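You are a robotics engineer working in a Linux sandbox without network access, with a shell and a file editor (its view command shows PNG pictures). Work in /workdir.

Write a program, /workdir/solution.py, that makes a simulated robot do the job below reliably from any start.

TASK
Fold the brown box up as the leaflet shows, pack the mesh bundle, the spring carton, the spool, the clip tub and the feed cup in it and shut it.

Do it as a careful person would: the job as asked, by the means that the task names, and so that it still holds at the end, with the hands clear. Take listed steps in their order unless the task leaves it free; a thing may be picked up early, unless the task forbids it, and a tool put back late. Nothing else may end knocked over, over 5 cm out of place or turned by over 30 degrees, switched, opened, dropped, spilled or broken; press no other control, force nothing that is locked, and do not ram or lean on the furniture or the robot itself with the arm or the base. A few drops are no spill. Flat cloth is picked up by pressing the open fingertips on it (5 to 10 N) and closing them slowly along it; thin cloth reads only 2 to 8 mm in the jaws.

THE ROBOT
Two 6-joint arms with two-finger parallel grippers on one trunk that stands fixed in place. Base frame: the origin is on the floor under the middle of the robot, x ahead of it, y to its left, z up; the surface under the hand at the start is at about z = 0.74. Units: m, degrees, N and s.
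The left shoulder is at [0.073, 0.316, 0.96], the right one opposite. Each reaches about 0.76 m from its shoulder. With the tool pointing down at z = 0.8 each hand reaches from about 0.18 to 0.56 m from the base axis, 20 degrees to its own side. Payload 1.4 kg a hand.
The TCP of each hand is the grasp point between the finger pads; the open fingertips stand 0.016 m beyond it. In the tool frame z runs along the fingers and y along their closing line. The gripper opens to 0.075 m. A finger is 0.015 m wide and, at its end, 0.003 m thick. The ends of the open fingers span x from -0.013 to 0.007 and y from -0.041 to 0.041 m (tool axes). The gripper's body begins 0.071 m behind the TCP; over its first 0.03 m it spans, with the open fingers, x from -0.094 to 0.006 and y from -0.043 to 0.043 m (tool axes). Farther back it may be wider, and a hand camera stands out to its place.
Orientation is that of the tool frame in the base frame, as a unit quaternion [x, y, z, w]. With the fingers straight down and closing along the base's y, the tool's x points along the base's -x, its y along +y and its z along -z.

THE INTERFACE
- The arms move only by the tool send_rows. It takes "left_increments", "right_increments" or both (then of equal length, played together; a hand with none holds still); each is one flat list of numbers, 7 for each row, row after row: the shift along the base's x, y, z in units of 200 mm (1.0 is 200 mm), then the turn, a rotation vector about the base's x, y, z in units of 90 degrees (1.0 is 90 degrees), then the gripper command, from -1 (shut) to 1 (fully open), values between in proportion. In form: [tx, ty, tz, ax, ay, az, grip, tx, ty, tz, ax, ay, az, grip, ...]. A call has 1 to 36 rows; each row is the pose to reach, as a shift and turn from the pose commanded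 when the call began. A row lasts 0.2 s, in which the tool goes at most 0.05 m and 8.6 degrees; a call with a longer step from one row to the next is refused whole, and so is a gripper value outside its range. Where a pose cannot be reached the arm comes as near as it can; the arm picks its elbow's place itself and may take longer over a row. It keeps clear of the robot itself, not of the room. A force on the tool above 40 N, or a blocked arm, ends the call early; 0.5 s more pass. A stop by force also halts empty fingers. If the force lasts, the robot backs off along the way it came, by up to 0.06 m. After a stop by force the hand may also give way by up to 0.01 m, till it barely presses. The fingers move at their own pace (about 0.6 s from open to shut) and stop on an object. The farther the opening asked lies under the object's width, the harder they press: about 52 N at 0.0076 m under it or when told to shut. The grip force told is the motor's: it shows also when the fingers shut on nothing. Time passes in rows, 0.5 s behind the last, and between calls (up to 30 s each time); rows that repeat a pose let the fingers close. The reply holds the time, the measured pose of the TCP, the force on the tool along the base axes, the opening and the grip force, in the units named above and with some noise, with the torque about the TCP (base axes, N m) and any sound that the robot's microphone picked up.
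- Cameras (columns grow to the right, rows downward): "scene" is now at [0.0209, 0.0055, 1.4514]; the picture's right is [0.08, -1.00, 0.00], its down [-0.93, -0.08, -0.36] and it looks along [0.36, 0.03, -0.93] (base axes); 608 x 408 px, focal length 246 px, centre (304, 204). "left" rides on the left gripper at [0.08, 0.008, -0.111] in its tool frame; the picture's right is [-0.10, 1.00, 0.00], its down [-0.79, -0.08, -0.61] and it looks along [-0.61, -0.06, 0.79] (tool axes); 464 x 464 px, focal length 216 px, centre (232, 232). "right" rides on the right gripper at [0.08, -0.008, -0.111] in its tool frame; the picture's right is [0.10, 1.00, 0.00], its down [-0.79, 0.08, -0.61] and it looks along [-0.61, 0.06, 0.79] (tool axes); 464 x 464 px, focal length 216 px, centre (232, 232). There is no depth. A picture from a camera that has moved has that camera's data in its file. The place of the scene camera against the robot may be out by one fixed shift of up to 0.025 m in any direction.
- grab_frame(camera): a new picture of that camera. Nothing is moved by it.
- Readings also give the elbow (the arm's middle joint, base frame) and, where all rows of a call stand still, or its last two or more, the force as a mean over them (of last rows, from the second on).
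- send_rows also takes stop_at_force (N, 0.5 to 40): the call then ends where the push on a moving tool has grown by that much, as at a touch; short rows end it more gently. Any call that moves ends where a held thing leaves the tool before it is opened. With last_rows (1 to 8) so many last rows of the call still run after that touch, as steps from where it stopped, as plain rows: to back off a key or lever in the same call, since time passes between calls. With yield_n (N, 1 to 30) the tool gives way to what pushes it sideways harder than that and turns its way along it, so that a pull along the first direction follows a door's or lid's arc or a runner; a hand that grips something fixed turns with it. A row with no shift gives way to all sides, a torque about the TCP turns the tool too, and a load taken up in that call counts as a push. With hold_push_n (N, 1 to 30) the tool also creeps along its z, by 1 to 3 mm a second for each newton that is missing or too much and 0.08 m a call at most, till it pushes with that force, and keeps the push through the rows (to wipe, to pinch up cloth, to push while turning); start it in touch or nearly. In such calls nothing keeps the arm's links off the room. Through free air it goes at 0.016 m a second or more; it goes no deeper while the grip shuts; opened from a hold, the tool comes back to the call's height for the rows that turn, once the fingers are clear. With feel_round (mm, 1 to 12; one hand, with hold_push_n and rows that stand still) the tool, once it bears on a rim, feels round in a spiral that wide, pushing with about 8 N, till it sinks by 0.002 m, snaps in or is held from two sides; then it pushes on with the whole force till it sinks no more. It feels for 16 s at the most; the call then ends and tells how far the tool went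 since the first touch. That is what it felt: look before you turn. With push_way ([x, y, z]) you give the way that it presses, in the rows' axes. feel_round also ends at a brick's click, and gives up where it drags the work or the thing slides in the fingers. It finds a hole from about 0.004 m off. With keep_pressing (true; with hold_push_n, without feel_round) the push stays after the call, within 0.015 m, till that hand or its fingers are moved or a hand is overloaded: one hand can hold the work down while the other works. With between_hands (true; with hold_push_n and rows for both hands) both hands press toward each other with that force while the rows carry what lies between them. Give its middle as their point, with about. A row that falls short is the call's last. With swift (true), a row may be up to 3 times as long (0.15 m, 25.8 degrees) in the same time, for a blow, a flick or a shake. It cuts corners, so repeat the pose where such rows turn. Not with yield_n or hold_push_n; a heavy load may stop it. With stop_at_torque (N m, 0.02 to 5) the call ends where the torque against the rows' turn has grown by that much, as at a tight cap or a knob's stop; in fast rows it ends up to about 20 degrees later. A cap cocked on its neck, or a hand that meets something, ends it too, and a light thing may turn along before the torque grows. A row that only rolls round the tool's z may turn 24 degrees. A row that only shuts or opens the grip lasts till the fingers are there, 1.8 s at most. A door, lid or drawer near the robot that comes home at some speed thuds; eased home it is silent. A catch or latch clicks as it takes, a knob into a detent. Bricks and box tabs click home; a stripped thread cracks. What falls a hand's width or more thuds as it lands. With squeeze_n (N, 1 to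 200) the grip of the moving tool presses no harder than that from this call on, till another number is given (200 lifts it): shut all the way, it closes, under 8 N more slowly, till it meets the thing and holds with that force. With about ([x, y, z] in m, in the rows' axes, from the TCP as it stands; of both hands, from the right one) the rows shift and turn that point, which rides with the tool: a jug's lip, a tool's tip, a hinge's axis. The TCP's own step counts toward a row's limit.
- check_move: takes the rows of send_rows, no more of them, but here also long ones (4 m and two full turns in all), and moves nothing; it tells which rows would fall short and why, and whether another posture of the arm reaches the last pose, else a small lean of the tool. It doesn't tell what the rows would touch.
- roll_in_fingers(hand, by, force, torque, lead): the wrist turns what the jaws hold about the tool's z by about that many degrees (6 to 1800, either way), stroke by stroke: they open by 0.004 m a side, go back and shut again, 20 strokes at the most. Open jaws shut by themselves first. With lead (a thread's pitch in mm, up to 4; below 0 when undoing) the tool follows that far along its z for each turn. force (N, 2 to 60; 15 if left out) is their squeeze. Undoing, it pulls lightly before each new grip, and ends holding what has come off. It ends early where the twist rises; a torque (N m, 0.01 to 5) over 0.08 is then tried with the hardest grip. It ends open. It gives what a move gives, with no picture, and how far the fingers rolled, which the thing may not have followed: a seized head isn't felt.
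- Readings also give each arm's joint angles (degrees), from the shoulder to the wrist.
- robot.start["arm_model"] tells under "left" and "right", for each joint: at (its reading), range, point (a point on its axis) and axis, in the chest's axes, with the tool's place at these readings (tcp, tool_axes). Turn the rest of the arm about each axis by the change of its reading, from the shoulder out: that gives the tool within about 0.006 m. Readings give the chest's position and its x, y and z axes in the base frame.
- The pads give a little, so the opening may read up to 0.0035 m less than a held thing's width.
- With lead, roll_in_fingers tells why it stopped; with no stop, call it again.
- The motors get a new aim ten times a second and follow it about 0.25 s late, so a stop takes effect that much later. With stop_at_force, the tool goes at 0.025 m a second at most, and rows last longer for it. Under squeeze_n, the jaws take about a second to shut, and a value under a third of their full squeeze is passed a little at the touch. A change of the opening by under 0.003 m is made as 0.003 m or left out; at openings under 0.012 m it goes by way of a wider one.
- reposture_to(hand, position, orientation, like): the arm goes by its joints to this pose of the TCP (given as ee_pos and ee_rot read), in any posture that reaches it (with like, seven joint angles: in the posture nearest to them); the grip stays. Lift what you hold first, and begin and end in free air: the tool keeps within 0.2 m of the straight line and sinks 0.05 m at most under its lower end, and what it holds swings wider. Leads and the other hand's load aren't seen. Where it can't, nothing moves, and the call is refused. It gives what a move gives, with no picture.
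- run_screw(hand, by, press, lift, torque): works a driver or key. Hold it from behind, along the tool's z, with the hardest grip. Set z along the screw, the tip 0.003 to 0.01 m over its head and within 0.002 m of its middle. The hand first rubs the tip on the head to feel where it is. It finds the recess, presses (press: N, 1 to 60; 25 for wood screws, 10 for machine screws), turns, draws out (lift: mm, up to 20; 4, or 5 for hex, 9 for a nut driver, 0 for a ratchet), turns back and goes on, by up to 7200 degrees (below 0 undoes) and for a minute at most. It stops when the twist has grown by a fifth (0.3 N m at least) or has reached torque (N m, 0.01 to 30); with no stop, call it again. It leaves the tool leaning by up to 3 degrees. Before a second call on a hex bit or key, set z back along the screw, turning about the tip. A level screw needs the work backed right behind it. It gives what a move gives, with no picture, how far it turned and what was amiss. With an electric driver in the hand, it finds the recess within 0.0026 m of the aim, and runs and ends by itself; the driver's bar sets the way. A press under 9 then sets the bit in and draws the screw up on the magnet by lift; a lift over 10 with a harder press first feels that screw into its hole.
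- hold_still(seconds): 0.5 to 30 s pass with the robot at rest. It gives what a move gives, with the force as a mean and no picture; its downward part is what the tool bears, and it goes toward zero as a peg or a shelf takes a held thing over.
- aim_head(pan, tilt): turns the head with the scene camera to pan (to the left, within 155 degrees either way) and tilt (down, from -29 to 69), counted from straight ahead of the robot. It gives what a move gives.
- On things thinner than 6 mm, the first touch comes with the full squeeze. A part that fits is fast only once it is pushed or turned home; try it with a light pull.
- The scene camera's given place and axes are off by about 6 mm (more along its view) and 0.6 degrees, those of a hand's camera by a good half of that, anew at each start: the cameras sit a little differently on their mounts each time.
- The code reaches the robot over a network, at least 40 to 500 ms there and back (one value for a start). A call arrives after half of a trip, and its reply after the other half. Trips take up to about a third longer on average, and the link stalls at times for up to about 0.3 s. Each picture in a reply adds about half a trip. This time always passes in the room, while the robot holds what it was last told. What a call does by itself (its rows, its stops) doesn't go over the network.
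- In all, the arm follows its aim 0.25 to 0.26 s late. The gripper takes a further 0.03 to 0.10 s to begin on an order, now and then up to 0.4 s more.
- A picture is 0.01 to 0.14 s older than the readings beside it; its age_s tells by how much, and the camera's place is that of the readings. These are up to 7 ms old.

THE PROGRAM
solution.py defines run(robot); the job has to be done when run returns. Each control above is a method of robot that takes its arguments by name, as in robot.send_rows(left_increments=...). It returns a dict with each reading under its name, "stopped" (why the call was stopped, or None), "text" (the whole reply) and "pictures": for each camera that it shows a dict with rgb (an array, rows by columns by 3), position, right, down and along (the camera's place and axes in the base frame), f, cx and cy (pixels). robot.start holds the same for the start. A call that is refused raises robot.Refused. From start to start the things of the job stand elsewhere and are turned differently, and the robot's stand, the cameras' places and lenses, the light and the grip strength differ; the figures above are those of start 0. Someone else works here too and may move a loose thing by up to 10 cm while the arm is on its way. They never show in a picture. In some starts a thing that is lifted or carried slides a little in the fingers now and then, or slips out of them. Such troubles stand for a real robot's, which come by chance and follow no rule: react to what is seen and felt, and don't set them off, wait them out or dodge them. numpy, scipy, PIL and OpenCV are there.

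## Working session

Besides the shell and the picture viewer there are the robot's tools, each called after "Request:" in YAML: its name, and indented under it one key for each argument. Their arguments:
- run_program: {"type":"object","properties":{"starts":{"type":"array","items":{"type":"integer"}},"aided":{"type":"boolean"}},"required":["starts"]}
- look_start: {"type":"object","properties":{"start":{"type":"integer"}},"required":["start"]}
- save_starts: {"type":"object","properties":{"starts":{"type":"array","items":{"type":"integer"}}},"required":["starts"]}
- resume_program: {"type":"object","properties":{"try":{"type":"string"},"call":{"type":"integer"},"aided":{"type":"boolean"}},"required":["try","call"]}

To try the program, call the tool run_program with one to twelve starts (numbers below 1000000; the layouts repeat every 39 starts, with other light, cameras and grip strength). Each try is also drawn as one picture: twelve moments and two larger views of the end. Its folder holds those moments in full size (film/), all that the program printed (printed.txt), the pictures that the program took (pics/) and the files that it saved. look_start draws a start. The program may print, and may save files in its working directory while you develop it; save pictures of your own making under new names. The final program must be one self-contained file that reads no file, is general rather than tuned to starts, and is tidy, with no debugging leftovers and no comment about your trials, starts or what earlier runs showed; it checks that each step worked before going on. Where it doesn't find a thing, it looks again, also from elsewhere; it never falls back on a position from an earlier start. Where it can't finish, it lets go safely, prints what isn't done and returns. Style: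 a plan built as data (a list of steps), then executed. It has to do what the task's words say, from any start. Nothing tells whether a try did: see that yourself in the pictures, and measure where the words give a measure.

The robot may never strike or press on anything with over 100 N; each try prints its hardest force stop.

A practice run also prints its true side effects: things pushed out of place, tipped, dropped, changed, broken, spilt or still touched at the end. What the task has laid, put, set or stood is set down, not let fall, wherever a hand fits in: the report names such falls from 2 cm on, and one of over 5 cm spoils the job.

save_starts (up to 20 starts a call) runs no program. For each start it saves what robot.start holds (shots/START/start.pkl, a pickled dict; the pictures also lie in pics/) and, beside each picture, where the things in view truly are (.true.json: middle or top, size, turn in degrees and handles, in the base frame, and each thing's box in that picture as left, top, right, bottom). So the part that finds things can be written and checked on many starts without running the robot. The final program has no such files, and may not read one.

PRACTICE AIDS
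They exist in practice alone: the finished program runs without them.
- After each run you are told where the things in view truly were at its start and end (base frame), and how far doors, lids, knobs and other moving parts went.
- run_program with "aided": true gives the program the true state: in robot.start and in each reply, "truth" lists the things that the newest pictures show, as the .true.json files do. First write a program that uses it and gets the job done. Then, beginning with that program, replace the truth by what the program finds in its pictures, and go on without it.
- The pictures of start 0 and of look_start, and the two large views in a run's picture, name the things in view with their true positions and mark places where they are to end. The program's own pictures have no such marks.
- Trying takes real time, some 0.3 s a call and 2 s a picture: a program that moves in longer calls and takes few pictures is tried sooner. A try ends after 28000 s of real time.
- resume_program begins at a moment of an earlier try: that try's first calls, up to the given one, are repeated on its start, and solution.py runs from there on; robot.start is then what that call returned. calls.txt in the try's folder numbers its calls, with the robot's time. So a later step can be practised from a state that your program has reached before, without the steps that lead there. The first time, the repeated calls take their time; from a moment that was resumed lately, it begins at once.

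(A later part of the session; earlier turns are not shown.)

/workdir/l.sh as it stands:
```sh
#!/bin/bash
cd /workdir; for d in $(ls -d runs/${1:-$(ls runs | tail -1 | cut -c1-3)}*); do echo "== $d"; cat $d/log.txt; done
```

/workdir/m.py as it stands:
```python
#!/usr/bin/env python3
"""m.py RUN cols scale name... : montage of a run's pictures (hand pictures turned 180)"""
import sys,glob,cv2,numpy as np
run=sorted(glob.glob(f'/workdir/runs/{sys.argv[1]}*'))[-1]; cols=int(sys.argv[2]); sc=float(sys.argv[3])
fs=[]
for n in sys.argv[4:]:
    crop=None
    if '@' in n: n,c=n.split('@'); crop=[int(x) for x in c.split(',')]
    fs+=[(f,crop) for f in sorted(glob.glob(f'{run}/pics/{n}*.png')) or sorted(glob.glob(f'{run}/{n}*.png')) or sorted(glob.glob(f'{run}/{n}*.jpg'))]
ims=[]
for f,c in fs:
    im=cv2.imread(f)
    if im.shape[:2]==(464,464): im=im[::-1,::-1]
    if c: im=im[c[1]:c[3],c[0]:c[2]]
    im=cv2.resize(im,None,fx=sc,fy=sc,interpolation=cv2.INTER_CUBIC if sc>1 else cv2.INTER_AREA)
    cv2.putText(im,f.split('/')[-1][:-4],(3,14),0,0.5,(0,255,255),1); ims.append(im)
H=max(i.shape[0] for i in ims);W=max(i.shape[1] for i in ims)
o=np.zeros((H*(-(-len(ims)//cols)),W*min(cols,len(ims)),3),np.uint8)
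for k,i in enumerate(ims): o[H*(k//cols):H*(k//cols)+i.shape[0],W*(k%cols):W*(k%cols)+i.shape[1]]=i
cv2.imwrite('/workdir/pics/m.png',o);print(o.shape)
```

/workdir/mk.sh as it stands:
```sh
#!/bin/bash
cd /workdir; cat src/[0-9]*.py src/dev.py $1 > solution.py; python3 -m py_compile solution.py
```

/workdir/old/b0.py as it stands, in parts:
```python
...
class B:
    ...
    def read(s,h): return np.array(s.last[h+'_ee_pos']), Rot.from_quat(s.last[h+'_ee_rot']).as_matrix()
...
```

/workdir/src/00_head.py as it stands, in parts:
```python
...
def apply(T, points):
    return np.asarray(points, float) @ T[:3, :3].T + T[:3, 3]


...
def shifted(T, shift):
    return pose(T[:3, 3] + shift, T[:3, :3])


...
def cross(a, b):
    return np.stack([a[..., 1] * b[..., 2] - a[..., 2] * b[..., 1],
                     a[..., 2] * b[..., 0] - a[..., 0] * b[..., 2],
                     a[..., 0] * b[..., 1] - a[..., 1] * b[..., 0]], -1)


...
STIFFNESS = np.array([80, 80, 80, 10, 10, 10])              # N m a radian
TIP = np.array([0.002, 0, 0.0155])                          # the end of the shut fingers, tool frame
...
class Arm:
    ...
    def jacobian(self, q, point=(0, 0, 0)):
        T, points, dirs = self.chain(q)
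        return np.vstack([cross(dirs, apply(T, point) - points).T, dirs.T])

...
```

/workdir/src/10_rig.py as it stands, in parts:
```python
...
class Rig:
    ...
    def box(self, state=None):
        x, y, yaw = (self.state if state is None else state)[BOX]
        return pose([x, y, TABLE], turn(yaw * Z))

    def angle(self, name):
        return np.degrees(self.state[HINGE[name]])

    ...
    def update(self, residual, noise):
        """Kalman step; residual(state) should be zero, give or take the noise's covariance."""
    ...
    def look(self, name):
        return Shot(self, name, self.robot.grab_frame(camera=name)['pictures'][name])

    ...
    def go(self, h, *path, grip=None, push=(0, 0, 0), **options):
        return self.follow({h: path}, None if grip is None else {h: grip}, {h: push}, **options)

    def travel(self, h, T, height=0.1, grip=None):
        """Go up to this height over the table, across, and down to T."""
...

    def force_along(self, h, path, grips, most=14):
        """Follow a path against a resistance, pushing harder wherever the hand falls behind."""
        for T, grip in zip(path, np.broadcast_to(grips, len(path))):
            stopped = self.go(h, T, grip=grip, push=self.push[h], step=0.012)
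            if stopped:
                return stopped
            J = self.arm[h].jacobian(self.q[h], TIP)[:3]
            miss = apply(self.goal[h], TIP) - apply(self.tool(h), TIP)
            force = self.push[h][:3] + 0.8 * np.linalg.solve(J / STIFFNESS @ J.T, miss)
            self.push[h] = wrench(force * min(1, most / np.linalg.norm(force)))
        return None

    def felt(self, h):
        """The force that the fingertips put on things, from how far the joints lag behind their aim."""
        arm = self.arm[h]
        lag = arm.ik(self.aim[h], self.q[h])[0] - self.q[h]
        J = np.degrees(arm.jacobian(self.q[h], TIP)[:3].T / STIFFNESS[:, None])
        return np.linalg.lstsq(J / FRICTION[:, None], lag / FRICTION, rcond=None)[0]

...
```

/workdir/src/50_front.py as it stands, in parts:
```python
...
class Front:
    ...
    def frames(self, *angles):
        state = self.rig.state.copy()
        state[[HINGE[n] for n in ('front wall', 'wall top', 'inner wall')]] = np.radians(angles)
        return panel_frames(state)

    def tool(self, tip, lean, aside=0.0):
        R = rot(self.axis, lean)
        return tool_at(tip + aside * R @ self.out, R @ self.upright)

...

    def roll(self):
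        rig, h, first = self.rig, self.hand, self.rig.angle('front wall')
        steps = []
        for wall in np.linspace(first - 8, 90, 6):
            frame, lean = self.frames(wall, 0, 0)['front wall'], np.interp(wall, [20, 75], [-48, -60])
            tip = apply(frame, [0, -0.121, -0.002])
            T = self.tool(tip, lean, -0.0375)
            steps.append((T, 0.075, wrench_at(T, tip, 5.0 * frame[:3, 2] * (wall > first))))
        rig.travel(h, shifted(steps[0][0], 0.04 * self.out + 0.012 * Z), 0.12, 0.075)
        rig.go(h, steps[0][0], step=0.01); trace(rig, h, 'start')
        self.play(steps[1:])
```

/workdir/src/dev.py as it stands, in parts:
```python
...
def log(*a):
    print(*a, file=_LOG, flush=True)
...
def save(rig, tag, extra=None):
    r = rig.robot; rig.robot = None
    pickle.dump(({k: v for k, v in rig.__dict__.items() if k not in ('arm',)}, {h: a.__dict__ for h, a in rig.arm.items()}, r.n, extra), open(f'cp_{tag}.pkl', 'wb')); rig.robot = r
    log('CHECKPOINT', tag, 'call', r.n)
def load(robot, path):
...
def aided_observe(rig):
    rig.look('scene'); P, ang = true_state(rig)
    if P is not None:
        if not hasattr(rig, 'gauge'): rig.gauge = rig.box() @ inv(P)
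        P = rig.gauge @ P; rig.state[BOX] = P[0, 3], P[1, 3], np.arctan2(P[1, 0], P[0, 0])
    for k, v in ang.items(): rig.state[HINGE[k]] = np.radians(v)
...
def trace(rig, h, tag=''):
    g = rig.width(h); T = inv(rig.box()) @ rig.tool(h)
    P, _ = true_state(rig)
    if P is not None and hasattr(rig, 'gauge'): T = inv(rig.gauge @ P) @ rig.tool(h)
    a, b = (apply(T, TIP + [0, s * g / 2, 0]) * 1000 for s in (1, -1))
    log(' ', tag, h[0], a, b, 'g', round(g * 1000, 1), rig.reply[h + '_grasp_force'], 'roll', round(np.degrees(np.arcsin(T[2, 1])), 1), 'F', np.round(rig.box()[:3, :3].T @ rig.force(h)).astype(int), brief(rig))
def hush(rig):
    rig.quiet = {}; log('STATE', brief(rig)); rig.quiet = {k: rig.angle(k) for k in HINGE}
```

View /workdir/pics/m.png

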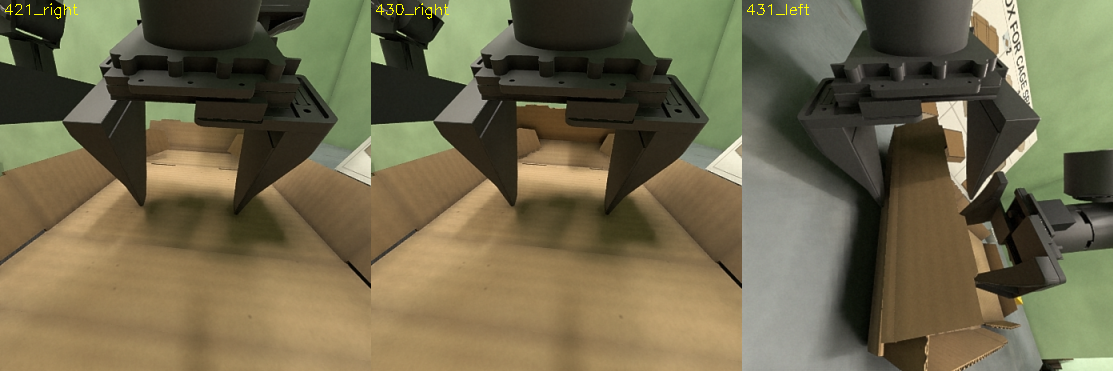

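```bash
cd /workdir; python3 - <<'EOF'
s=open('src/10_rig.py').read()
a=s.index('    def force_along'); b=s.index('    def felt')
s=s[:a]+'''    def force_along(self, h, path, grips, points, most=14, gain=0.9):
        """Take a point of the tool along a path, pushing harder wherever it falls behind."""
        force = self.push[h][:3]
        for T, grip, point in zip(path, np.broadcast_to(grips, len(path)), np.broadcast_to(points, (len(path), 3))):
            push = np.r_[force, np.cross(T[:3, :3] @ (point - TIP), force)]
            stopped = self.go(h, T, grip=grip, push=push, step=0.012, rest=0, loose=True)
            if stopped:
                return stopped
            J = self.arm[h].jacobian(self.q[h], point)[:3]
            miss = apply(T, point) - apply(self.tool(h), point)
            force = force + gain * np.linalg.solve(J / STIFFNESS @ J.T, miss)
            force *= min(1, most / np.linalg.norm(force))
            trace(self, h, f'miss {np.round(self.box()[:3,:3].T @ miss * 1000)} f {self.box()[:3,:3].T @ force}')
        return None

'''+s[b:]
open('src/10_rig.py','w').write(s)
s=open('src/50_front.py').read()
a=s.index('    def roll(self)')
s=s[:a]+'''    def roll(self):
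        rig, h, first = self.rig, self.hand, self.rig.angle('front wall')
        path = []
        for wall in np.r_[np.arange(first - 4, 88, 6), 88, 88]:
            frame, lean = self.frames(wall, 0, 0)['front wall'], np.interp(wall, [20, 75], [-48, -60])
            path.append(self.tool(apply(frame, [0, -0.1225, -0.002]), lean, -0.0375))
        outer = TIP + 0.0375 * self.upright.T @ self.out
        rig.travel(h, shifted(path[0], 0.04 * self.out + 0.012 * Z), 0.12, 0.075)
        rig.go(h, path[0], step=0.01); trace(rig, h, 'start')
        rig.force_along(h, path[1:], 0.075, outer)
EOF
open('src/50_front.py','w').write(s)
EOF
python3 - <<'EOF'
s=open('/workdir/src/50_front.py').read()
a=s.index('    def roll(self)')
s=s[:a]+'''    def roll(self):
        rig, h, first = self.rig, self.hand, self.rig.angle('front wall')
        path = []
        for wall in np.r_[np.arange(first - 4, 88, 6), 88, 88]:
            frame, lean = self.frames(wall, 0, 0)['front wall'], np.interp(wall, [20, 75], [-48, -60])
            path.append(self.tool(apply(frame, [0, -0.1225, -0.002]), lean, -0.0375))
        outer = TIP + 0.0375 * self.upright.T @ self.out
        rig.travel(h, shifted(path[0], 0.04 * self.out + 0.012 * Z), 0.12, 0.075)
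        rig.go(h, path[0], step=0.01); trace(rig, h, 'start')
        rig.force_along(h, path[1:], 0.075, outer)
'''
open('/workdir/src/50_front.py','w').write(s)
EOF
grep -n "def force_along" src/10_rig.py
cat > e.py <<'EOF'
def run(robot):
    rig = load(robot,'051*/cp_lifted.pkl'); aided_observe(rig); hush(rig); rig.quiet.update({'wall top':0,'inner wall':-2})
    f = Front(rig); f.roll(); save(rig, 'up'); rig.look('right'); rig.look('left')
EOF
./mk.sh e.py
```

```text
  File "<stdin>", line 22
    s=s[:a]+'''    def roll(self):
            ^
SyntaxError: unterminated triple-quoted string literal (detected at line 31)
bash: syntax error near unexpected token `'src/50_front.py','w''
bash: `open('src/50_front.py','w').write(s)'
```

```bash
cd /workdir; cat > /tmp/ed.py <<'EOF'
s=open('src/10_rig.py').read()
a=s.index('    def force_along'); b=s.index('    def felt')
s=s[:a]+'''    def force_along(self, h, path, grips, points, most=14, gain=0.9):
        """Take a point of the tool along a path, pushing harder wherever it falls behind."""
        force = self.push[h][:3]
        for T, grip, point in zip(path, np.broadcast_to(grips, len(path)), np.broadcast_to(points, (len(path), 3))):
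            push = np.r_[force, np.cross(T[:3, :3] @ (point - TIP), force)]
            stopped = self.go(h, T, grip=grip, push=push, step=0.012, rest=0, loose=True)
            if stopped:
                return stopped
            J = self.arm[h].jacobian(self.q[h], point)[:3]
            miss = apply(T, point) - apply(self.tool(h), point)
            force = force + gain * np.linalg.solve(J / STIFFNESS @ J.T, miss)
            force *= min(1, most / np.linalg.norm(force))
            trace(self, h, f'miss {np.round(self.box()[:3,:3].T @ miss * 1000)} f {self.box()[:3,:3].T @ force}')
        return None

'''+s[b:]
open('src/10_rig.py','w').write(s)
s=open('src/50_front.py').read()
a=s.index('    def roll(self)')
s=s[:a]+'''    def roll(self):
        rig, h, first = self.rig, self.hand, self.rig.angle('front wall')
        path = []
        for wall in np.r_[np.arange(first - 4, 88, 6), 88, 88]:
            frame, lean = self.frames(wall, 0, 0)['front wall'], np.interp(wall, [20, 75], [-48, -60])
            path.append(self.tool(apply(frame, [0, -0.1225, -0.002]), lean, -0.0375))
        outer = TIP + 0.0375 * self.upright.T @ self.out
        rig.travel(h, shifted(path[0], 0.04 * self.out + 0.012 * Z), 0.12, 0.075)
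        rig.go(h, path[0], step=0.01); trace(rig, h, 'start')
        rig.force_along(h, path[1:], 0.075, outer)
'''
open('src/50_front.py','w').write(s)
EOF
python3 /tmp/ed.py
cat > e.py <<'EOF'
def run(robot):
    rig = load(robot,'051*/cp_lifted.pkl'); aided_observe(rig); hush(rig); rig.quiet.update({'wall top':0,'inner wall':-2})
    f = Front(rig); f.roll(); save(rig, 'up'); rig.look('right'); rig.look('left')
EOF
./mk.sh e.py
```

```text
(no output)
```

Request:
resume_program:
  try: "051_start25"
  call: 361
  aided: true

```text
start 25: the program ran to its end; ended at 699 s after 19 calls; force stops 0; side effects: spares is still touched; spares front is still touched; picture: runs/052_start25/film.png
truly, at the start (base frame, m): brown box middle [0.378, 0.141, 0.741], turned -178.0 degrees; mesh bundle middle [0.301, 0.398, 0.75], turned -98.0 degrees; brown box inside top [0.379, 0.139, 0.743], turned -178.0 degrees; spring carton middle [0.365, -0.343, 0.753], turned -99.0 degrees; spool middle [0.402, 0.428, 0.752], turned 62.0 degrees; clip tub middle [0.54, 0.387, 0.754], turned -44.0 degrees; feed cup middle [0.518, -0.258, 0.755], turned 28.0 degrees; brown box wall top middle [0.375, 0.274, 0.741], turned to -0.0 degrees (shut 90.0, open 0.0); brown box inner wall middle [0.374, 0.299, 0.741], turned to 0.0 degrees (shut 90.0, open 0.0); brown box front wall middle [0.376, 0.249, 0.741], turned to -0.0 degrees (shut 90.0, open 0.0); brown box right front ear middle [0.263, 0.248, 0.741], turned to -0.0 degrees (shut 90.0, open 0.0); brown box right side middle [0.265, 0.138, 0.741], turned to 0.0 degrees (shut 90.0, open 0.0); brown box left front ear middle [0.488, 0.254, 0.741], turned to -0.0 degrees (shut 90.0, open 0.0); brown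 box left side middle [0.492, 0.144, 0.741], turned to 0.0 degrees (shut 90.0, open 0.0); brown box lid flap middle [0.387, -0.169, 0.741], turned to 0.0 degrees (shut 90.0, open 0.0); brown box back wall middle [0.381, 0.033, 0.741], turned to -0.0 degrees (shut 90.0, open 0.0)
truly, at the end (base frame, m): brown box middle [0.386, 0.108, 0.741], turned -179.0 degrees; mesh bundle middle [0.301, 0.398, 0.75], turned -98.0 degrees; brown box inside top [0.386, 0.107, 0.743], turned -179.0 degrees; spring carton middle [0.365, -0.343, 0.753], turned -99.0 degrees; spool middle [0.402, 0.428, 0.752], turned 62.0 degrees; feed cup middle [0.518, -0.258, 0.755], turned 28.0 degrees; brown box inner wall middle [0.384, 0.178, 0.805], turned to 0.8 degrees (shut 90.0, open 0.0); brown box wall top middle [0.384, 0.194, 0.787], turned to 45.0 degrees (shut 90.0, open 0.0); brown box front wall middle [0.384, 0.196, 0.763], turned to 87.6 degrees (shut 90.0, open 0.0); brown box back wall middle [0.388, 0.0, 0.741], turned to 0.2 degrees (shut 90.0, open 0.0); brown box left front ear middle [0.461, 0.188, 0.772], turned to 101.2 degrees (shut 90.0, open 0.0); brown box right front ear middle [0.309, 0.185, 0.772], turned to 100.1 degrees (shut 90.0, open 0.0); brown box right side middle [0.286, 0.106, 0.761], turned to 67.4 degrees (shut 90.0, open 0.0); brown box left side middle [0.487, 0.111, 0.761], turned to 64.8 degrees (shut 90.0, open 0.0); brown box right back ear middle [0.289, -0.002, 0.761], turned to -0.4 degrees (shut 90.0, open 0.0); brown box left back ear middle [0.489, 0.003, 0.761], turned to 0.2 degrees (shut 90.0, open 0.0)
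truly, parts that move: brown box wall top turns from 90 (shut) to 0 (open) degrees: -0 at the start, -0 to 64.6 on the way, 45 at the end; brown box inner wall turns from 90 (shut) to 0 (open) degrees: 0 at the start, -0.2 to 1.9 on the way, 0.8 at the end; brown box front wall turns from 90 (shut) to 0 (open) degrees: -0 at the start, -0 to 87.6 on the way, 87.6 at the end; brown box right front ear turns from 90 (shut) to 0 (open) degrees: -0 at the start, -0 to 100.1 on the way, 100.1 at the end; brown box right side turns from 90 (shut) to 0 (open) degrees: 0 at the start, 0 to 69.5 on the way, 67.4 at the end; brown box left front ear turns from 90 (shut) to 0 (open) degrees: -0 at the start, -0 to 101.2 on the way, 101.2 at the end; brown box left side turns from 90 (shut) to 0 (open) degrees: 0 at the start, 0 to 67.5 on the way, 64.8 at the end; brown box lid flap turns from 90 (shut) to 0 (open) degrees: 0 at the start, 0 to 0 on the way, 0 at the end
```

```bash
cd /workdir; ./l.sh; ./m.py 052 3 0.8 '*_right' '*_left'
```

```text
== runs/052_start25
STATE box 386 108 -178.7 FW=18 LFE=69 LS=68 RFE=68 RS=70 WT=52
  start l [  -0.2 -120.5    0.6] [ -3.2 -71.5  57.2] g 74.9 0.0 roll -49.1 F [-4 -3 -1] box 386 108 -178.7 IW=1 WT=52
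  miss [-3. -4.  9.] f [-0.1 -3.3  4.5] l [   2.9 -117.1    2. ] [  0.2 -68.2  58.6] g 74.9 0.0 roll -49.1 F [-3 -2 -2] box 386 108 -178.7 IW=1 WT=52
  miss [-3. -3.  5.] f [-0.2 -5.4  7.3] l [   2.6 -117.2    8.9] [  0.1 -68.7  66. ] g 74.9 0.9 roll -49.6 F [ 0  0 -4] box 386 108 -178.7 FW=24 IW=1 WT=52
  miss [0. 3. 2.] f [-0.2 -4.8  7.4] l [  -0.4 -121.3   16.1] [ -3.6 -73.9  74. ] g 74.9 0.6 roll -50.6 F [ 1  2 -4] box 386 108 -178.7 FW=28 IW=1 WT=52
  miss [2. 4. 1.] f [-0.1 -3.7  7. ] l [  -1.9 -120.5   20.3] [ -5.  -74.5  79.4] g 74.9 1.3 roll -52.0 F [ 2  1 -3] box 386 108 -178.7 FW=32 IW=1 WT=52
  miss [2. 4. 2.] f [ 0.  -2.7  6.9] l [  -2.  -118.4   22.5] [ -5.  -73.3  82.2] g 74.9 1.1 roll -52.9 F [ 2  0 -4] box 386 108 -178.7 FW=35 IW=1 WT=52
  miss [2. 3. 1.] f [ 0.2 -1.9  6.8] l [  -2.  -115.3   25.5] [ -4.8 -71.7  86.3] g 74.9 1.1 roll -54.3 F [ 3  0 -2] box 386 108 -178.7 FW=40 IW=1 WT=52
  miss [2. 3. 1.] f [ 0.3 -1.   6.5] l [  -1.5 -112.3   28.7] [ -3.9 -70.2  90.6] g 74.9 1.1 roll -55.7 F [ 3  0 -2] box 386 108 -178.7 FW=46 IW=1 WT=52
  miss [2. 3. 0.] f [0.5 0.2 5.9] l [  -1.9 -109.4   31.6] [ -4.9 -69.2  94.7] g 74.9 1.1 roll -57.4 F [ 3 -2  0] box 386 108 -178.7 FW=52 IW=1 RFE=71 WT=52
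  miss [ 2.  2. -1.] f [0.6 1.2 5.1] l [  -1.5 -105.2   34.6] [ -5.  -67.1  98.9] g 74.9 0.5 roll -59.3 F [ 3 -3  1] box 386 108 -178.7 FW=60 IW=1 LFE=74 LS=65 RFE=76 RS=67 WT=52
  miss [ 2. -0. -3.] f [0.8 1.6 4.4] l [ -1.8 -99.5  37.7] [ -5.8 -64.1 103.6] g 74.9 0.6 roll -61.6 F [ 1 -3 -1] box 386 108 -178.7 FW=71 IW=1 LFE=83 LS=65 RFE=82 RS=67 WT=51
  miss [ 2. -3. -2.] f [1.1 0.6 4.3] l [ -1.5 -93.3  38.4] [ -6.2 -58.9 104.8] g 74.9 0.7 roll -62.4 F [-2 -6 -2] box 386 108 -178.7 FW=80 IW=1 LFE=91 LS=65 RFE=90 RS=67 WT=48
  miss [ 0. -4. -2.] f [ 1.4 -0.9  4.6] l [ -0.4 -88.6  38.7] [ -4.2 -54.  105. ] g 74.9 1.3 roll -62.3 F [-1 -4 -1] box 386 108 -178.7 FW=87 IW=1 LFE=100 LS=65 RFE=99 RS=67 WT=45
  miss [-4. -3. -2.] f [ 0.9 -1.8  4.5] l [  3.9 -88.1  39.3] [ -1.5 -53.6 105.5] g 74.9 1.4 roll -62.2 F [-3 -5 -2] box 386 108 -178.7 FW=88 IW=1 LFE=101 LS=65 RFE=100 RS=67 WT=45
  miss [-4. -3. -2.] f [ 0.3 -2.7  4.5] l [  4.4 -88.4  39.2] [ -1.1 -53.8 105.3] g 74.9 1.3 roll -62.1 F [ 0 -3 -2] box 386 108 -178.8 FW=88 IW=1 LFE=101 LS=65 RFE=100 RS=67 WT=45
CHECKPOINT up call 378
(371, 742, 3)
```

View /workdir/pics/m.png

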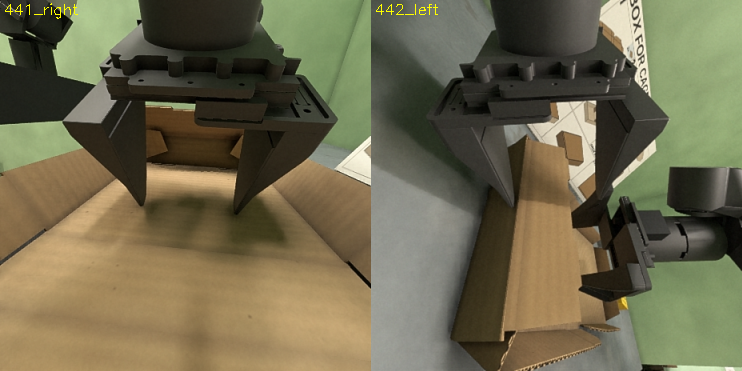

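```bash
cd /workdir; cat >> src/50_front.py <<'EOF'

    def over(self):
        rig, h = self.rig, self.hand
        path, grips, points = [], [], []
        outer = apply(self.box, [0, -0.0895, 0.036])
        for top, inner in [(32, 0)] + [(t, 4) for t in np.arange(42, 91, 7)] + [(91, i) for i in np.arange(10, 88, 7)]:
            tip = apply(self.frames(88, top, inner)['inner wall'], [0, -0.166, -0.001])
            lean = min(-2, -np.degrees(np.arctan2((tip - outer)[2], (outer - tip) @ self.out)))
            opening = (outer - tip) @ self.out / np.cos(np.radians(lean))
            path.append(self.tool(tip, lean, opening / 2)); grips.append(opening); points.append(TIP)
        log(np.array(grips) * 1000)
        rig.go(h, rig.goal[h], grip=grips[0], push=rig.push[h], rest=1)
        rig.force_along(h, path, grips, points)
        for w in (0.009, 0.006, 0.003):
            rig.go(h, rig.goal[h], grip=w, rest=3, loose=True); trace(rig, h, 'shut')
EOF
cat > e.py <<'EOF'
def run(robot):
    rig = load(robot,'052*/cp_up.pkl'); aided_observe(rig); hush(rig); rig.quiet.update({'wall top':0,'inner wall':-2})
    f = Front(rig); f.over(); save(rig, 'over'); rig.look('right'); rig.look('left')
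EOF
./mk.sh e.py
```

```text
(no output)
```

Request:
resume_program:
  try: "052_start25"
  call: 378
  aided: true

```text
start 25: the program ran to its end; ended at 726 s after 27 calls; force stops 0; side effects: spares is still touched; picture: runs/053_start25/film.png
truly, at the start (base frame, m): brown box middle [0.378, 0.141, 0.741], turned -178.0 degrees; mesh bundle middle [0.301, 0.398, 0.75], turned -98.0 degrees; brown box inside top [0.379, 0.139, 0.743], turned -178.0 degrees; spring carton middle [0.365, -0.343, 0.753], turned -99.0 degrees; spool middle [0.402, 0.428, 0.752], turned 62.0 degrees; clip tub middle [0.54, 0.387, 0.754], turned -44.0 degrees; feed cup middle [0.518, -0.258, 0.755], turned 28.0 degrees; brown box wall top middle [0.375, 0.274, 0.741], turned to -0.0 degrees (shut 90.0, open 0.0); brown box inner wall middle [0.374, 0.299, 0.741], turned to 0.0 degrees (shut 90.0, open 0.0); brown box front wall middle [0.376, 0.249, 0.741], turned to -0.0 degrees (shut 90.0, open 0.0); brown box right front ear middle [0.263, 0.248, 0.741], turned to -0.0 degrees (shut 90.0, open 0.0); brown box right side middle [0.265, 0.138, 0.741], turned to 0.0 degrees (shut 90.0, open 0.0); brown box left front ear middle [0.488, 0.254, 0.741], turned to -0.0 degrees (shut 90.0, open 0.0); brown box left side middle [0.492, 0.144, 0.741], turned to 0.0 degrees (shut 90.0, open 0.0); brown box lid flap middle [0.387, -0.169, 0.741], turned to 0.0 degrees (shut 90.0, open 0.0); brown box back wall middle [0.381, 0.033, 0.741], turned to -0.0 degrees (shut 90.0, open 0.0)
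truly, at the end (base frame, m): brown box middle [0.386, 0.108, 0.741], turned -179.0 degrees; mesh bundle middle [0.301, 0.398, 0.75], turned -98.0 degrees; brown box inside top [0.386, 0.107, 0.743], turned -179.0 degrees; spool middle [0.402, 0.428, 0.752], turned 62.0 degrees; clip tub middle [0.54, 0.387, 0.754], turned -44.0 degrees; brown box front wall middle [0.384, 0.214, 0.751], turned to 26.8 degrees (shut 90.0, open 0.0); brown box wall top middle [0.383, 0.233, 0.764], turned to 69.8 degrees (shut 90.0, open 0.0); brown box inner wall middle [0.383, 0.23, 0.789], turned to 0.4 degrees (shut 90.0, open 0.0); brown box back wall middle [0.388, 0.0, 0.741], turned to 0.2 degrees (shut 90.0, open 0.0); brown box left front ear middle [0.46, 0.203, 0.771], turned to 69.6 degrees (shut 90.0, open 0.0); brown box right front ear middle [0.31, 0.2, 0.77], turned to 68.7 degrees (shut 90.0, open 0.0); brown box right side middle [0.288, 0.106, 0.762], turned to 71.6 degrees (shut 90.0, open 0.0); brown box left side middle [0.486, 0.111, 0.762], turned to 67.7 degrees (shut 90.0, open 0.0); brown box right back ear middle [0.29, -0.002, 0.762], turned to -0.4 degrees (shut 90.0, open 0.0); brown box left back ear middle [0.488, 0.003, 0.761], turned to 0.2 degrees (shut 90.0, open 0.0); brown box lid middle [0.391, -0.103, 0.742], turned to -0.2 degrees (shut 90.0, open 0.0)
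truly, parts that move: brown box wall top turns from 90 (shut) to 0 (open) degrees: -0 at the start, -0 to 100.8 on the way, 69.8 at the end; brown box inner wall turns from 90 (shut) to 0 (open) degrees: 0 at the start, -2.3 to 3.2 on the way, 0.4 at the end; brown box front wall turns from 90 (shut) to 0 (open) degrees: -0 at the start, -0.1 to 88.2 on the way, 26.8 at the end; brown box right front ear turns from 90 (shut) to 0 (open) degrees: -0 at the start, -0 to 111.1 on the way, 68.7 at the end; brown box right side turns from 90 (shut) to 0 (open) degrees: 0 at the start, 0 to 75.1 on the way, 71.6 at the end; brown box left front ear turns from 90 (shut) to 0 (open) degrees: -0 at the start, -0 to 114.4 on the way, 69.6 at the end; brown box left side turns from 90 (shut) to 0 (open) degrees: 0 at the start, 0 to 71.3 on the way, 67.7 at the end; brown box lid flap turns from 90 (shut) to 0 (open) degrees: 0 at the start, 0 to 0 on the way, 0 at the end
```

```bash
cd /workdir; ./l.sh | sed 's/box 38. 10. -178..//'; ./m.py 053 3 1 '*_right' '*_left'
```

```text
== runs/053_start25
STATE  FW=88 LFE=101 LS=65 RFE=100 RS=67 WT=45
[44.7 44.  43.5 43.  42.3 41.6 40.8 39.9 38.2 37.3 36.3 35.  33.2 31.1 28.6 25.8 22.8 19.5 16.1 12.5]
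  miss [  0.  -6. -18.] f [ 0.2 -2.9  1.2] l [  2.4 -81.5  53. ] [ -2.4 -67.6  95.3] g 44.8 0.0 roll -70.9 F [4 2 3]  FW=85 IW=0 LFE=98 RFE=97 WT=48
  miss [  1.  -4. -16.] f [-0.  -2.  -2.4] l [  0.7 -84.1  50.7] [ -2.9 -62.6  89.5] g 44.5 0.0 roll -60.6 F [ 0 -4  6]  FW=84 IW=0 LFE=99 RFE=98 WT=52
  miss [  1.  -5. -15.] f [-0.2 -1.3 -6.1] l [  0.6 -83.5  49.7] [ -2.7 -58.3  85.8] g 44.2 0.1 roll -54.8 F [-2 -4  9]  FW=84 IW=0 RS=69 WT=58
  miss [  1.  -5. -14.] f [-0.3 -0.7 -9.8] l [  0.7 -83.4  48.5] [ -2.1 -54.3  81.7] g 44.2 0.1 roll -48.6 F [-3 -4 13]  FW=84 LFE=105 LS=67 RFE=103 RS=70 WT=63
  miss [  1.  -8. -13.] f [ -0.3  -1.2 -12.9] l [  0.5 -80.6  47.5] [ -2.  -49.7  76.2] g 42.2 0.0 roll -42.7 F [-1 -2 16]  LFE=112 LS=69 RFE=109 RS=72 WT=68
  miss [  1.  -8. -12.] f [ -0.4  -1.4 -13.9] l [  0.6 -80.9  46.6] [ -1.6 -47.1  71.8] g 42.2 0.1 roll -36.7 F [ 1 -2 19]  LFE=113 LS=70 RFE=111 RS=73 WT=70
  miss [  1.  -8. -12.] f [ -0.4  -1.4 -13.9] l [  0.4 -81.4  46.3] [ -1.9 -45.   67.5] g 42.2 0.1 roll -30.2 F [ 3 -1 20]  FW=85 LFE=114 LS=71 RFE=111 RS=74 WT=74
  miss [ 0. 27.  7.] f [ -0.1   3.7 -13.5] l [   0.5 -116.5   30.8] [ -1.3 -78.1  40.9] g 39.7 2.5 roll -14.8 F [-1 -5  9]  FW=28 IW=3 LFE=74 LS=71 RFE=72 RS=75 WT=98
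  miss [-1. 35. 27.] f [ 0.7  9.1 -1. ] l [   1.3 -124.8   11.7] [  0.4 -86.7  13.1] g 38.1 3.9 roll -2.1 F [  4 -11   7]  FW=-0 IW=3 LFE=70 LS=69 RFE=69 RS=74 WT=101
  miss [ -3. -34.   7.] f [-0.2  1.5  5.5] l [  3.  -54.7  27.2] [  2.2 -18.5  33.9] g 36.8 0.1 roll -10.5 F [ 0 -4  0]  FW=27 IW=0 LFE=74 LS=68 RFE=73 RS=72 WT=77
  miss [  2. -20.   2.] f [-0.4 -2.4  8.1] l [ -1.7 -69.4  30.3] [ -2.6 -32.6  34. ] g 37.1 0.1 roll -5.8 F [ 1  1 -2]  FW=27 IW=0 LFE=70 LS=68 RFE=69 RS=72 WT=70
  miss [ 4. -2. -0.] f [ 0.1 -2.7  8.2] l [ -3.9 -87.1  30.7] [ -4.7 -52.9  31.9] g 34.2 0.1 roll -2.0 F [-2  2 -1]  FW=27 IW=0 LFE=70 LS=68 RFE=69 RS=72 WT=70
  miss [ 1.  0. -2.] f [ 0.2 -2.6  7.2] l [ -0.9 -90.   29.6] [ -1.7 -55.9  30.5] g 34.2 0.2 roll -1.6 F [-3  1  0]  FW=27 IW=0 LFE=70 LS=68 RFE=69 RS=72 WT=70
  miss [-3.  3. -2.] f [-0.1 -2.   6.1] l [  3.4 -92.7  26.6] [  2.8 -61.7  27.4] g 31.0 0.0 roll -1.4 F [-3  2 -1]  FW=27 IW=0 LFE=70 LS=68 RFE=69 RS=72 WT=70
  miss [ 1.  1. -3.] f [-0.  -1.6  4.4] l [ -0.5 -90.5  25.4] [ -1.  -62.4  26.2] g 28.2 0.1 roll -1.7 F [1 1 2]  FW=27 IW=0 LFE=70 LS=68 RFE=69 RS=72 WT=70
  miss [ 2.  1. -1.] f [ 0.2 -1.3  3.9] l [ -1.3 -90.1  20.6] [ -1.8 -65.1  21.4] g 25.0 0.1 roll -1.8 F [2 0 2]  FW=27 IW=0 LFE=70 LS=68 RFE=69 RS=72 WT=70
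  miss [1. 2. 1.] f [ 0.3 -1.   4.1] l [ -0.3 -91.1  17.2] [ -0.7 -69.   17.9] g 22.1 0.0 roll -1.7 F [-2  1  0]  FW=27 IW=0 LFE=70 LS=68 RFE=69 RS=72 WT=70
  miss [ 0.  1. -0.] f [ 0.3 -0.8  4. ] l [  0.  -90.7  16.4] [ -0.4 -71.5  17.1] g 19.2 0.1 roll -2.0 F [0 1 2]  FW=27 IW=0 LFE=70 LS=68 RFE=69 RS=72 WT=70
  miss [-0. -0.  0.] f [ 0.3 -0.8  4. ] l [  0.6 -89.3  15. ] [  0.3 -73.3  15.6] g 16.0 0.0 roll -2.0 F [-1  0  1]  FW=27 IW=0 LFE=70 LS=68 RFE=69 RS=72 WT=70
  miss [-1.  1.  1.] f [ 0.2 -0.8  4.6] l [  1.2 -89.9  13.2] [  1.  -77.7  13.7] g 12.2 0.0 roll -2.2 F [-1  1  1]  FW=27 IW=0 LFE=70 LS=68 RFE=69 RS=72 WT=70
  shut l [ -2.  -86.5   8.4] [ -2.2 -78.2   8.8] g 8.3 0.1 roll -2.6 F [0 0 2]  FW=27 IW=0 LFE=70 LS=68 RFE=69 RS=72 WT=70
  shut l [ -1.  -85.9   6.3] [ -1.2 -79.5   6.6] g 6.4 0.1 roll -2.5 F [1 1 2]  FW=27 IW=0 LFE=70 LS=68 RFE=69 RS=72 WT=70
  shut l [ -1.1 -83.8   6.4] [ -1.1 -81.6   6.5] g 2.2 0.1 roll -2.5 F [ 0 -1  2]  FW=27 IW=0 LFE=70 LS=68 RFE=69 RS=72 WT=70
CHECKPOINT over call 403
(464, 928, 3)
```

View /workdir/pics/m.png

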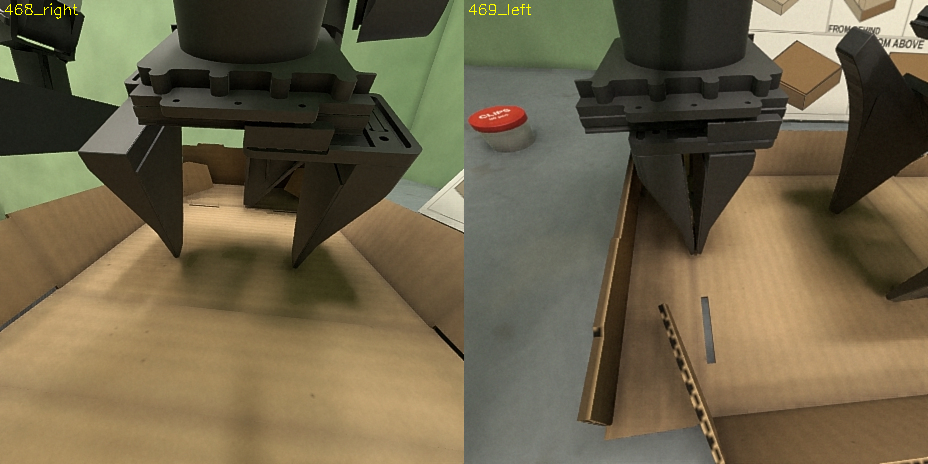

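```bash
cd /workdir; cat > /tmp/ed.py <<'EOF'
s=open('src/50_front.py').read()
a=s.index('    def over(self)')
s=s[:a]+'''    def over(self):
        rig, h = self.rig, self.hand
        outer, line = apply(self.box, [0, -0.0895, 0.031]), self.upright.T @ self.out
        steps = [(self.tool(outer, -62, -w / 2), w) for w in (0.075, 0.068, 0.061, 0.054, 0.047)]
        for top, inner in [(t, 4) for t in np.arange(42, 91, 7)] + [(91, i) for i in np.arange(10, 88, 7)]:
            tip = apply(self.frames(88, top, inner)['inner wall'], [0, -0.166, -0.001])
            lean = min(-2, -np.degrees(np.arctan2((tip - outer)[2], (outer - tip) @ self.out)))
            opening = (outer - tip) @ self.out / np.cos(np.radians(lean))
            steps.append((self.tool(tip, lean, opening / 2), opening))
        path, grips = zip(*steps)
        rig.force_along(h, path, grips, [TIP + w / 2 * line for w in grips])
        for w in (0.009, 0.006, 0.003):
            rig.go(h, rig.goal[h], grip=w, rest=3, loose=True); trace(rig, h, 'shut')
'''
open('src/50_front.py','w').write(s)
EOF
python3 /tmp/ed.py; ./mk.sh e.py
```

```text
(no output)
```

Request:
resume_program:
  try: "052_start25"
  call: 378
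  aided: true

```text
start 25: the program ran to its end; ended at 727 s after 30 calls; force stops 0; side effects: spares is still touched; spares roll is still touched; spares inner is still touched; picture: runs/054_start25/film.png
truly, at the start (base frame, m): brown box middle [0.378, 0.141, 0.741], turned -178.0 degrees; mesh bundle middle [0.301, 0.398, 0.75], turned -98.0 degrees; brown box inside top [0.379, 0.139, 0.743], turned -178.0 degrees; spring carton middle [0.365, -0.343, 0.753], turned -99.0 degrees; spool middle [0.402, 0.428, 0.752], turned 62.0 degrees; clip tub middle [0.54, 0.387, 0.754], turned -44.0 degrees; feed cup middle [0.518, -0.258, 0.755], turned 28.0 degrees; brown box wall top middle [0.375, 0.274, 0.741], turned to -0.0 degrees (shut 90.0, open 0.0); brown box inner wall middle [0.374, 0.299, 0.741], turned to 0.0 degrees (shut 90.0, open 0.0); brown box front wall middle [0.376, 0.249, 0.741], turned to -0.0 degrees (shut 90.0, open 0.0); brown box right front ear middle [0.263, 0.248, 0.741], turned to -0.0 degrees (shut 90.0, open 0.0); brown box right side middle [0.265, 0.138, 0.741], turned to 0.0 degrees (shut 90.0, open 0.0); brown box left front ear middle [0.488, 0.254, 0.741], turned to -0.0 degrees (shut 90.0, open 0.0); brown box left side middle [0.492, 0.144, 0.741], turned to 0.0 degrees (shut 90.0, open 0.0); brown box lid flap middle [0.387, -0.169, 0.741], turned to 0.0 degrees (shut 90.0, open 0.0); brown box back wall middle [0.381, 0.033, 0.741], turned to -0.0 degrees (shut 90.0, open 0.0)
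truly, at the end (base frame, m): brown box middle [0.386, 0.108, 0.741], turned -179.0 degrees; mesh bundle middle [0.301, 0.398, 0.75], turned -98.0 degrees; brown box inside top [0.386, 0.107, 0.743], turned -179.0 degrees; spool middle [0.402, 0.428, 0.752], turned 62.0 degrees; clip tub middle [0.54, 0.387, 0.754], turned -44.0 degrees; brown box wall top middle [0.384, 0.189, 0.785], turned to 82.0 degrees (shut 90.0, open 0.0); brown box inner wall middle [0.385, 0.165, 0.787], turned to -1.4 degrees (shut 90.0, open 0.0); brown box front wall middle [0.384, 0.194, 0.763], turned to 93.1 degrees (shut 90.0, open 0.0); brown box back wall middle [0.388, 0.0, 0.741], turned to 0.3 degrees (shut 90.0, open 0.0); brown box left front ear middle [0.458, 0.175, 0.765], turned to 131.4 degrees (shut 90.0, open 0.0); brown box right front ear middle [0.311, 0.172, 0.765], turned to 129.7 degrees (shut 90.0, open 0.0); brown box right side middle [0.292, 0.106, 0.763], turned to 83.8 degrees (shut 90.0, open 0.0); brown box left side middle [0.48, 0.11, 0.763], turned to 83.4 degrees (shut 90.0, open 0.0); brown box right back ear middle [0.294, -0.001, 0.763], turned to -0.4 degrees (shut 90.0, open 0.0); brown box left back ear middle [0.482, 0.003, 0.763], turned to 0.2 degrees (shut 90.0, open 0.0); brown box lid middle [0.391, -0.103, 0.742], turned to -0.3 degrees (shut 90.0, open 0.0)
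truly, parts that move: brown box wall top turns from 90 (shut) to 0 (open) degrees: -0 at the start, -0 to 82.1 on the way, 82 at the end; brown box inner wall turns from 90 (shut) to 0 (open) degrees: 0 at the start, -1.8 to 11.6 on the way, -1.4 at the end; brown box front wall turns from 90 (shut) to 0 (open) degrees: -0 at the start, -0 to 95.6 on the way, 93.1 at the end; brown box right front ear turns from 90 (shut) to 0 (open) degrees: -0 at the start, -0 to 129.7 on the way, 129.7 at the end; brown box right side turns from 90 (shut) to 0 (open) degrees: 0 at the start, 0 to 83.8 on the way, 83.8 at the end; brown box left front ear turns from 90 (shut) to 0 (open) degrees: -0 at the start, -0 to 132.3 on the way, 131.4 at the end; brown box left side turns from 90 (shut) to 0 (open) degrees: 0 at the start, 0 to 83.4 on the way, 83.4 at the end; brown box lid flap turns from 90 (shut) to 0 (open) degrees: 0 at the start, 0 to 0 on the way, 0 at the end
```

```bash
cd /workdir; ./l.sh | sed 's/box 38. 10. -178..//'; ./m.py 054 3 1 '*_right' '*_left'
```

```text
== runs/054_start25
STATE  FW=88 LFE=101 LS=65 RFE=100 RS=67 WT=45
  miss [ 1. -1. -0.] f [ 1.1 -2.2  4.6] l [ -1.2 -88.5  31.5] [ -4.7 -54.5  98.2] g 74.9 1.2 roll -62.9 F [3 0 2]  IW=1 LFE=99 RFE=98 WT=45
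  miss [ 2. -1. -1.] f [ 1.5 -2.6  4.6] l [ -1.9 -88.7  31.5] [ -5.1 -57.8  92.2] g 68.2 0.8 roll -62.9 F [ 1 -1  0]  FW=84 IW=1 LFE=94 RFE=94 WT=44
  miss [ 0. -0. -1.] f [ 1.5 -2.6  4.5] l [ -0.3 -89.4  31.4] [ -3.6 -61.6  86.1] g 61.4 0.8 roll -62.9 F [ 1 -2  1]  FW=82 IW=0 LFE=92 RFE=91 WT=44
  miss [-0.  0. -1.] f [ 1.4 -2.3  4.2] l [  0.1 -89.9  31.7] [ -3.  -65.3  80.1] g 54.4 1.0 roll -62.9 F [ 2 -2  1]  FW=81 IW=0 LFE=91 RFE=90 WT=44
  miss [-1.  1. -0.] f [ 1.2 -1.6  3.8] l [  1.1 -90.6  31. ] [ -1.9 -69.1  73.5] g 47.7 0.5 roll -63.0 F [3 0 2]  FW=81 IW=0 LFE=91 RFE=90 WT=46
  miss [-1.  2.  1.] f [ 0.9 -0.7  3.6] l [  1.2 -91.4  30.4] [ -2.  -68.7  71.9] g 47.4 1.2 roll -61.0 F [ 0 -3 -1]  FW=82 IW=0 LFE=94 RFE=93 WT=48
  miss [-1. -1.  0.] f [ 0.8 -1.   3.8] l [  0.7 -88.8  30.8] [ -1.8 -62.5  70.4] g 47.7 1.1 roll -56.3 F [-4 -6 -2]  IW=0 WT=48
  miss [-1. -2. -0.] f [ 0.7 -1.8  4.1] l [  1.  -87.7  30.9] [ -1.7 -58.   68.2] g 47.7 0.8 roll -51.3 F [-1 -4  0]  FW=89 IW=1 LFE=106 RFE=105 WT=50
  miss [-0. -2. -2.] f [ 0.7 -2.1  3.8] l [  0.1 -87.3  33.1] [ -2.1 -56.2  64.9] g 44.5 0.0 roll -45.6 F [-5 -3 -1]  FW=90 IW=2 LFE=110 LS=67 RFE=108 RS=70 WT=54
  miss [ 0. -2. -2.] f [ 0.7 -2.3  3.1] l [ -0.2 -87.7  33.4] [ -2.4 -53.9  62.2] g 44.5 0.1 roll -40.4 F [-4 -3 -1]  FW=91 IW=2 LFE=114 LS=69 RFE=111 RS=72 WT=58
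  miss [ 0. -2. -3.] f [ 0.7 -2.4  2.2] l [ -0.  -87.9  33.5] [ -2.2 -51.1  58.9] g 44.8 0.2 roll -34.5 F [-2 -2  2]  FW=93 IW=3 LFE=118 LS=71 RFE=116 RS=74 WT=60
  miss [ 0. -2. -5.] f [ 0.7 -2.2 -0. ] l [ -0.4 -87.1  36.3] [ -2.2 -50.4  56.5] g 41.9 0.1 roll -28.8 F [2 0 2]  FW=94 IW=4 LFE=122 LS=72 RFE=118 RS=75 WT=62
  miss [ 0. -4. -8.] f [ 0.6 -2.  -3.8] l [ -0.5 -85.8  39.4] [ -2.2 -49.1  52.4] g 39.0 0.7 roll -19.4 F [-1 -3  6]  FW=96 IW=7 LFE=127 LS=76 RFE=123 RS=78 WT=64
  miss [  1.  -3. -10.] f [ 0.5 -1.8 -8.6] l [ -0.9 -86.5  41.2] [ -2.5 -48.9  51.1] g 39.0 0.8 roll -14.7 F [ 2 -3 12]  FW=95 IW=8 LFE=128 LS=77 RFE=124 RS=79 WT=65
  miss [  1.  -5. -12.] f [  0.5  -1.9 -13.9] l [ -0.8 -84.2  43.3] [ -2.2 -49.   49.5] g 35.8 0.7 roll -10.0 F [ 2 -3 19]  FW=95 IW=10 LFE=130 LS=78 RFE=125 RS=80 WT=66
  miss [  1.  -6. -14.] f [  0.3  -1.6 -13.9] l [ -0.9 -84.3  44.1] [ -2.2 -48.7  48. ] g 35.8 0.1 roll -6.4 F [ 3 -4 25]  FW=95 IW=12 LFE=131 LS=80 RFE=126 RS=81 WT=67
  miss [  1.  -8. -16.] f [  0.2  -1.5 -13.9] l [ -1.3 -81.6  43.7] [ -2.5 -49.2  47.3] g 32.6 0.0 roll -6.3 F [-2 -3 27]  FW=94 IW=12 LFE=131 LS=80 RFE=127 RS=82 WT=68
  miss [  0.  -8. -18.] f [  0.   -1.4 -13.9] l [ -0.2 -82.   42.9] [ -1.4 -49.6  46.4] g 32.6 0.0 roll -6.2 F [ 0 -3 28]  FW=94 IW=10 LFE=132 LS=81 RFE=127 RS=82 WT=70
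  miss [ -1.  -9. -20.] f [ -0.2  -1.3 -13.9] l [  1.3 -81.7  42.1] [  0.2 -51.5  45.3] g 30.4 8.8 roll -6.1 F [-1 -2 30]  FW=94 IW=6 LFE=132 LS=82 RFE=128 RS=83 WT=74
  miss [ -1.  -9. -22.] f [ -0.3  -1.1 -13.9] l [  1.3 -81.3  41.5] [  0.3 -53.6  44.3] g 27.8 8.4 roll -5.9 F [-1  0 30]  FW=94 IW=5 LFE=132 LS=82 RFE=128 RS=83 WT=76
  miss [ -2. -10. -23.] f [ -0.4  -1.1 -14. ] l [  1.8 -80.6  40.5] [  1.  -56.4  42.9] g 24.3 8.5 roll -5.7 F [ 0  0 30]  FW=94 IW=4 LFE=132 LS=82 RFE=128 RS=83 WT=77
  miss [ -2. -10. -24.] f [ -0.4  -1.  -14. ] l [  1.5 -80.1  39.9] [  0.8 -59.4  41.9] g 20.8 8.4 roll -5.5 F [ 2  0 31]  FW=93 IW=2 LFE=132 LS=83 RFE=129 RS=83 WT=79
  miss [ -1. -10. -24.] f [ -0.4  -0.9 -14. ] l [  1.5 -80.2  39.4] [  0.9 -63.3  41.1] g 17.0 6.8 roll -5.5 F [ 1 -1 32]  FW=93 IW=-0 LFE=132 LS=83 RFE=129 RS=84 WT=80
  miss [ -2. -10. -24.] f [ -0.5  -0.9 -14. ] l [  2.3 -79.9  38.7] [  1.9 -66.5  40. ] g 13.4 8.1 roll -5.4 F [ 0  0 32]  FW=93 LFE=132 LS=83 RFE=129 RS=84 WT=81
  shut l [ -0.9 -77.3  43.5] [ -1.2 -67.4  44.5] g 9.9 5.6 roll -5.8 F [ 2  0 22]  FW=93 LFE=132 LS=83 RFE=130 RS=84 WT=82
  shut l [ -1.2 -76.8  43.8] [ -1.4 -68.8  44.6] g 8.0 6.1 roll -5.7 F [ 0 -1 22]  FW=93 LFE=132 LS=83 RFE=130 RS=84 WT=82
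  shut l [ -1.4 -76.2  43.8] [ -1.6 -71.4  44.2] g 4.8 6.1 roll -5.4 F [ 1 -1 22]  FW=93 LFE=131 LS=83 RFE=130 RS=84 WT=82
CHECKPOINT over call 406
(464, 928, 3)
```

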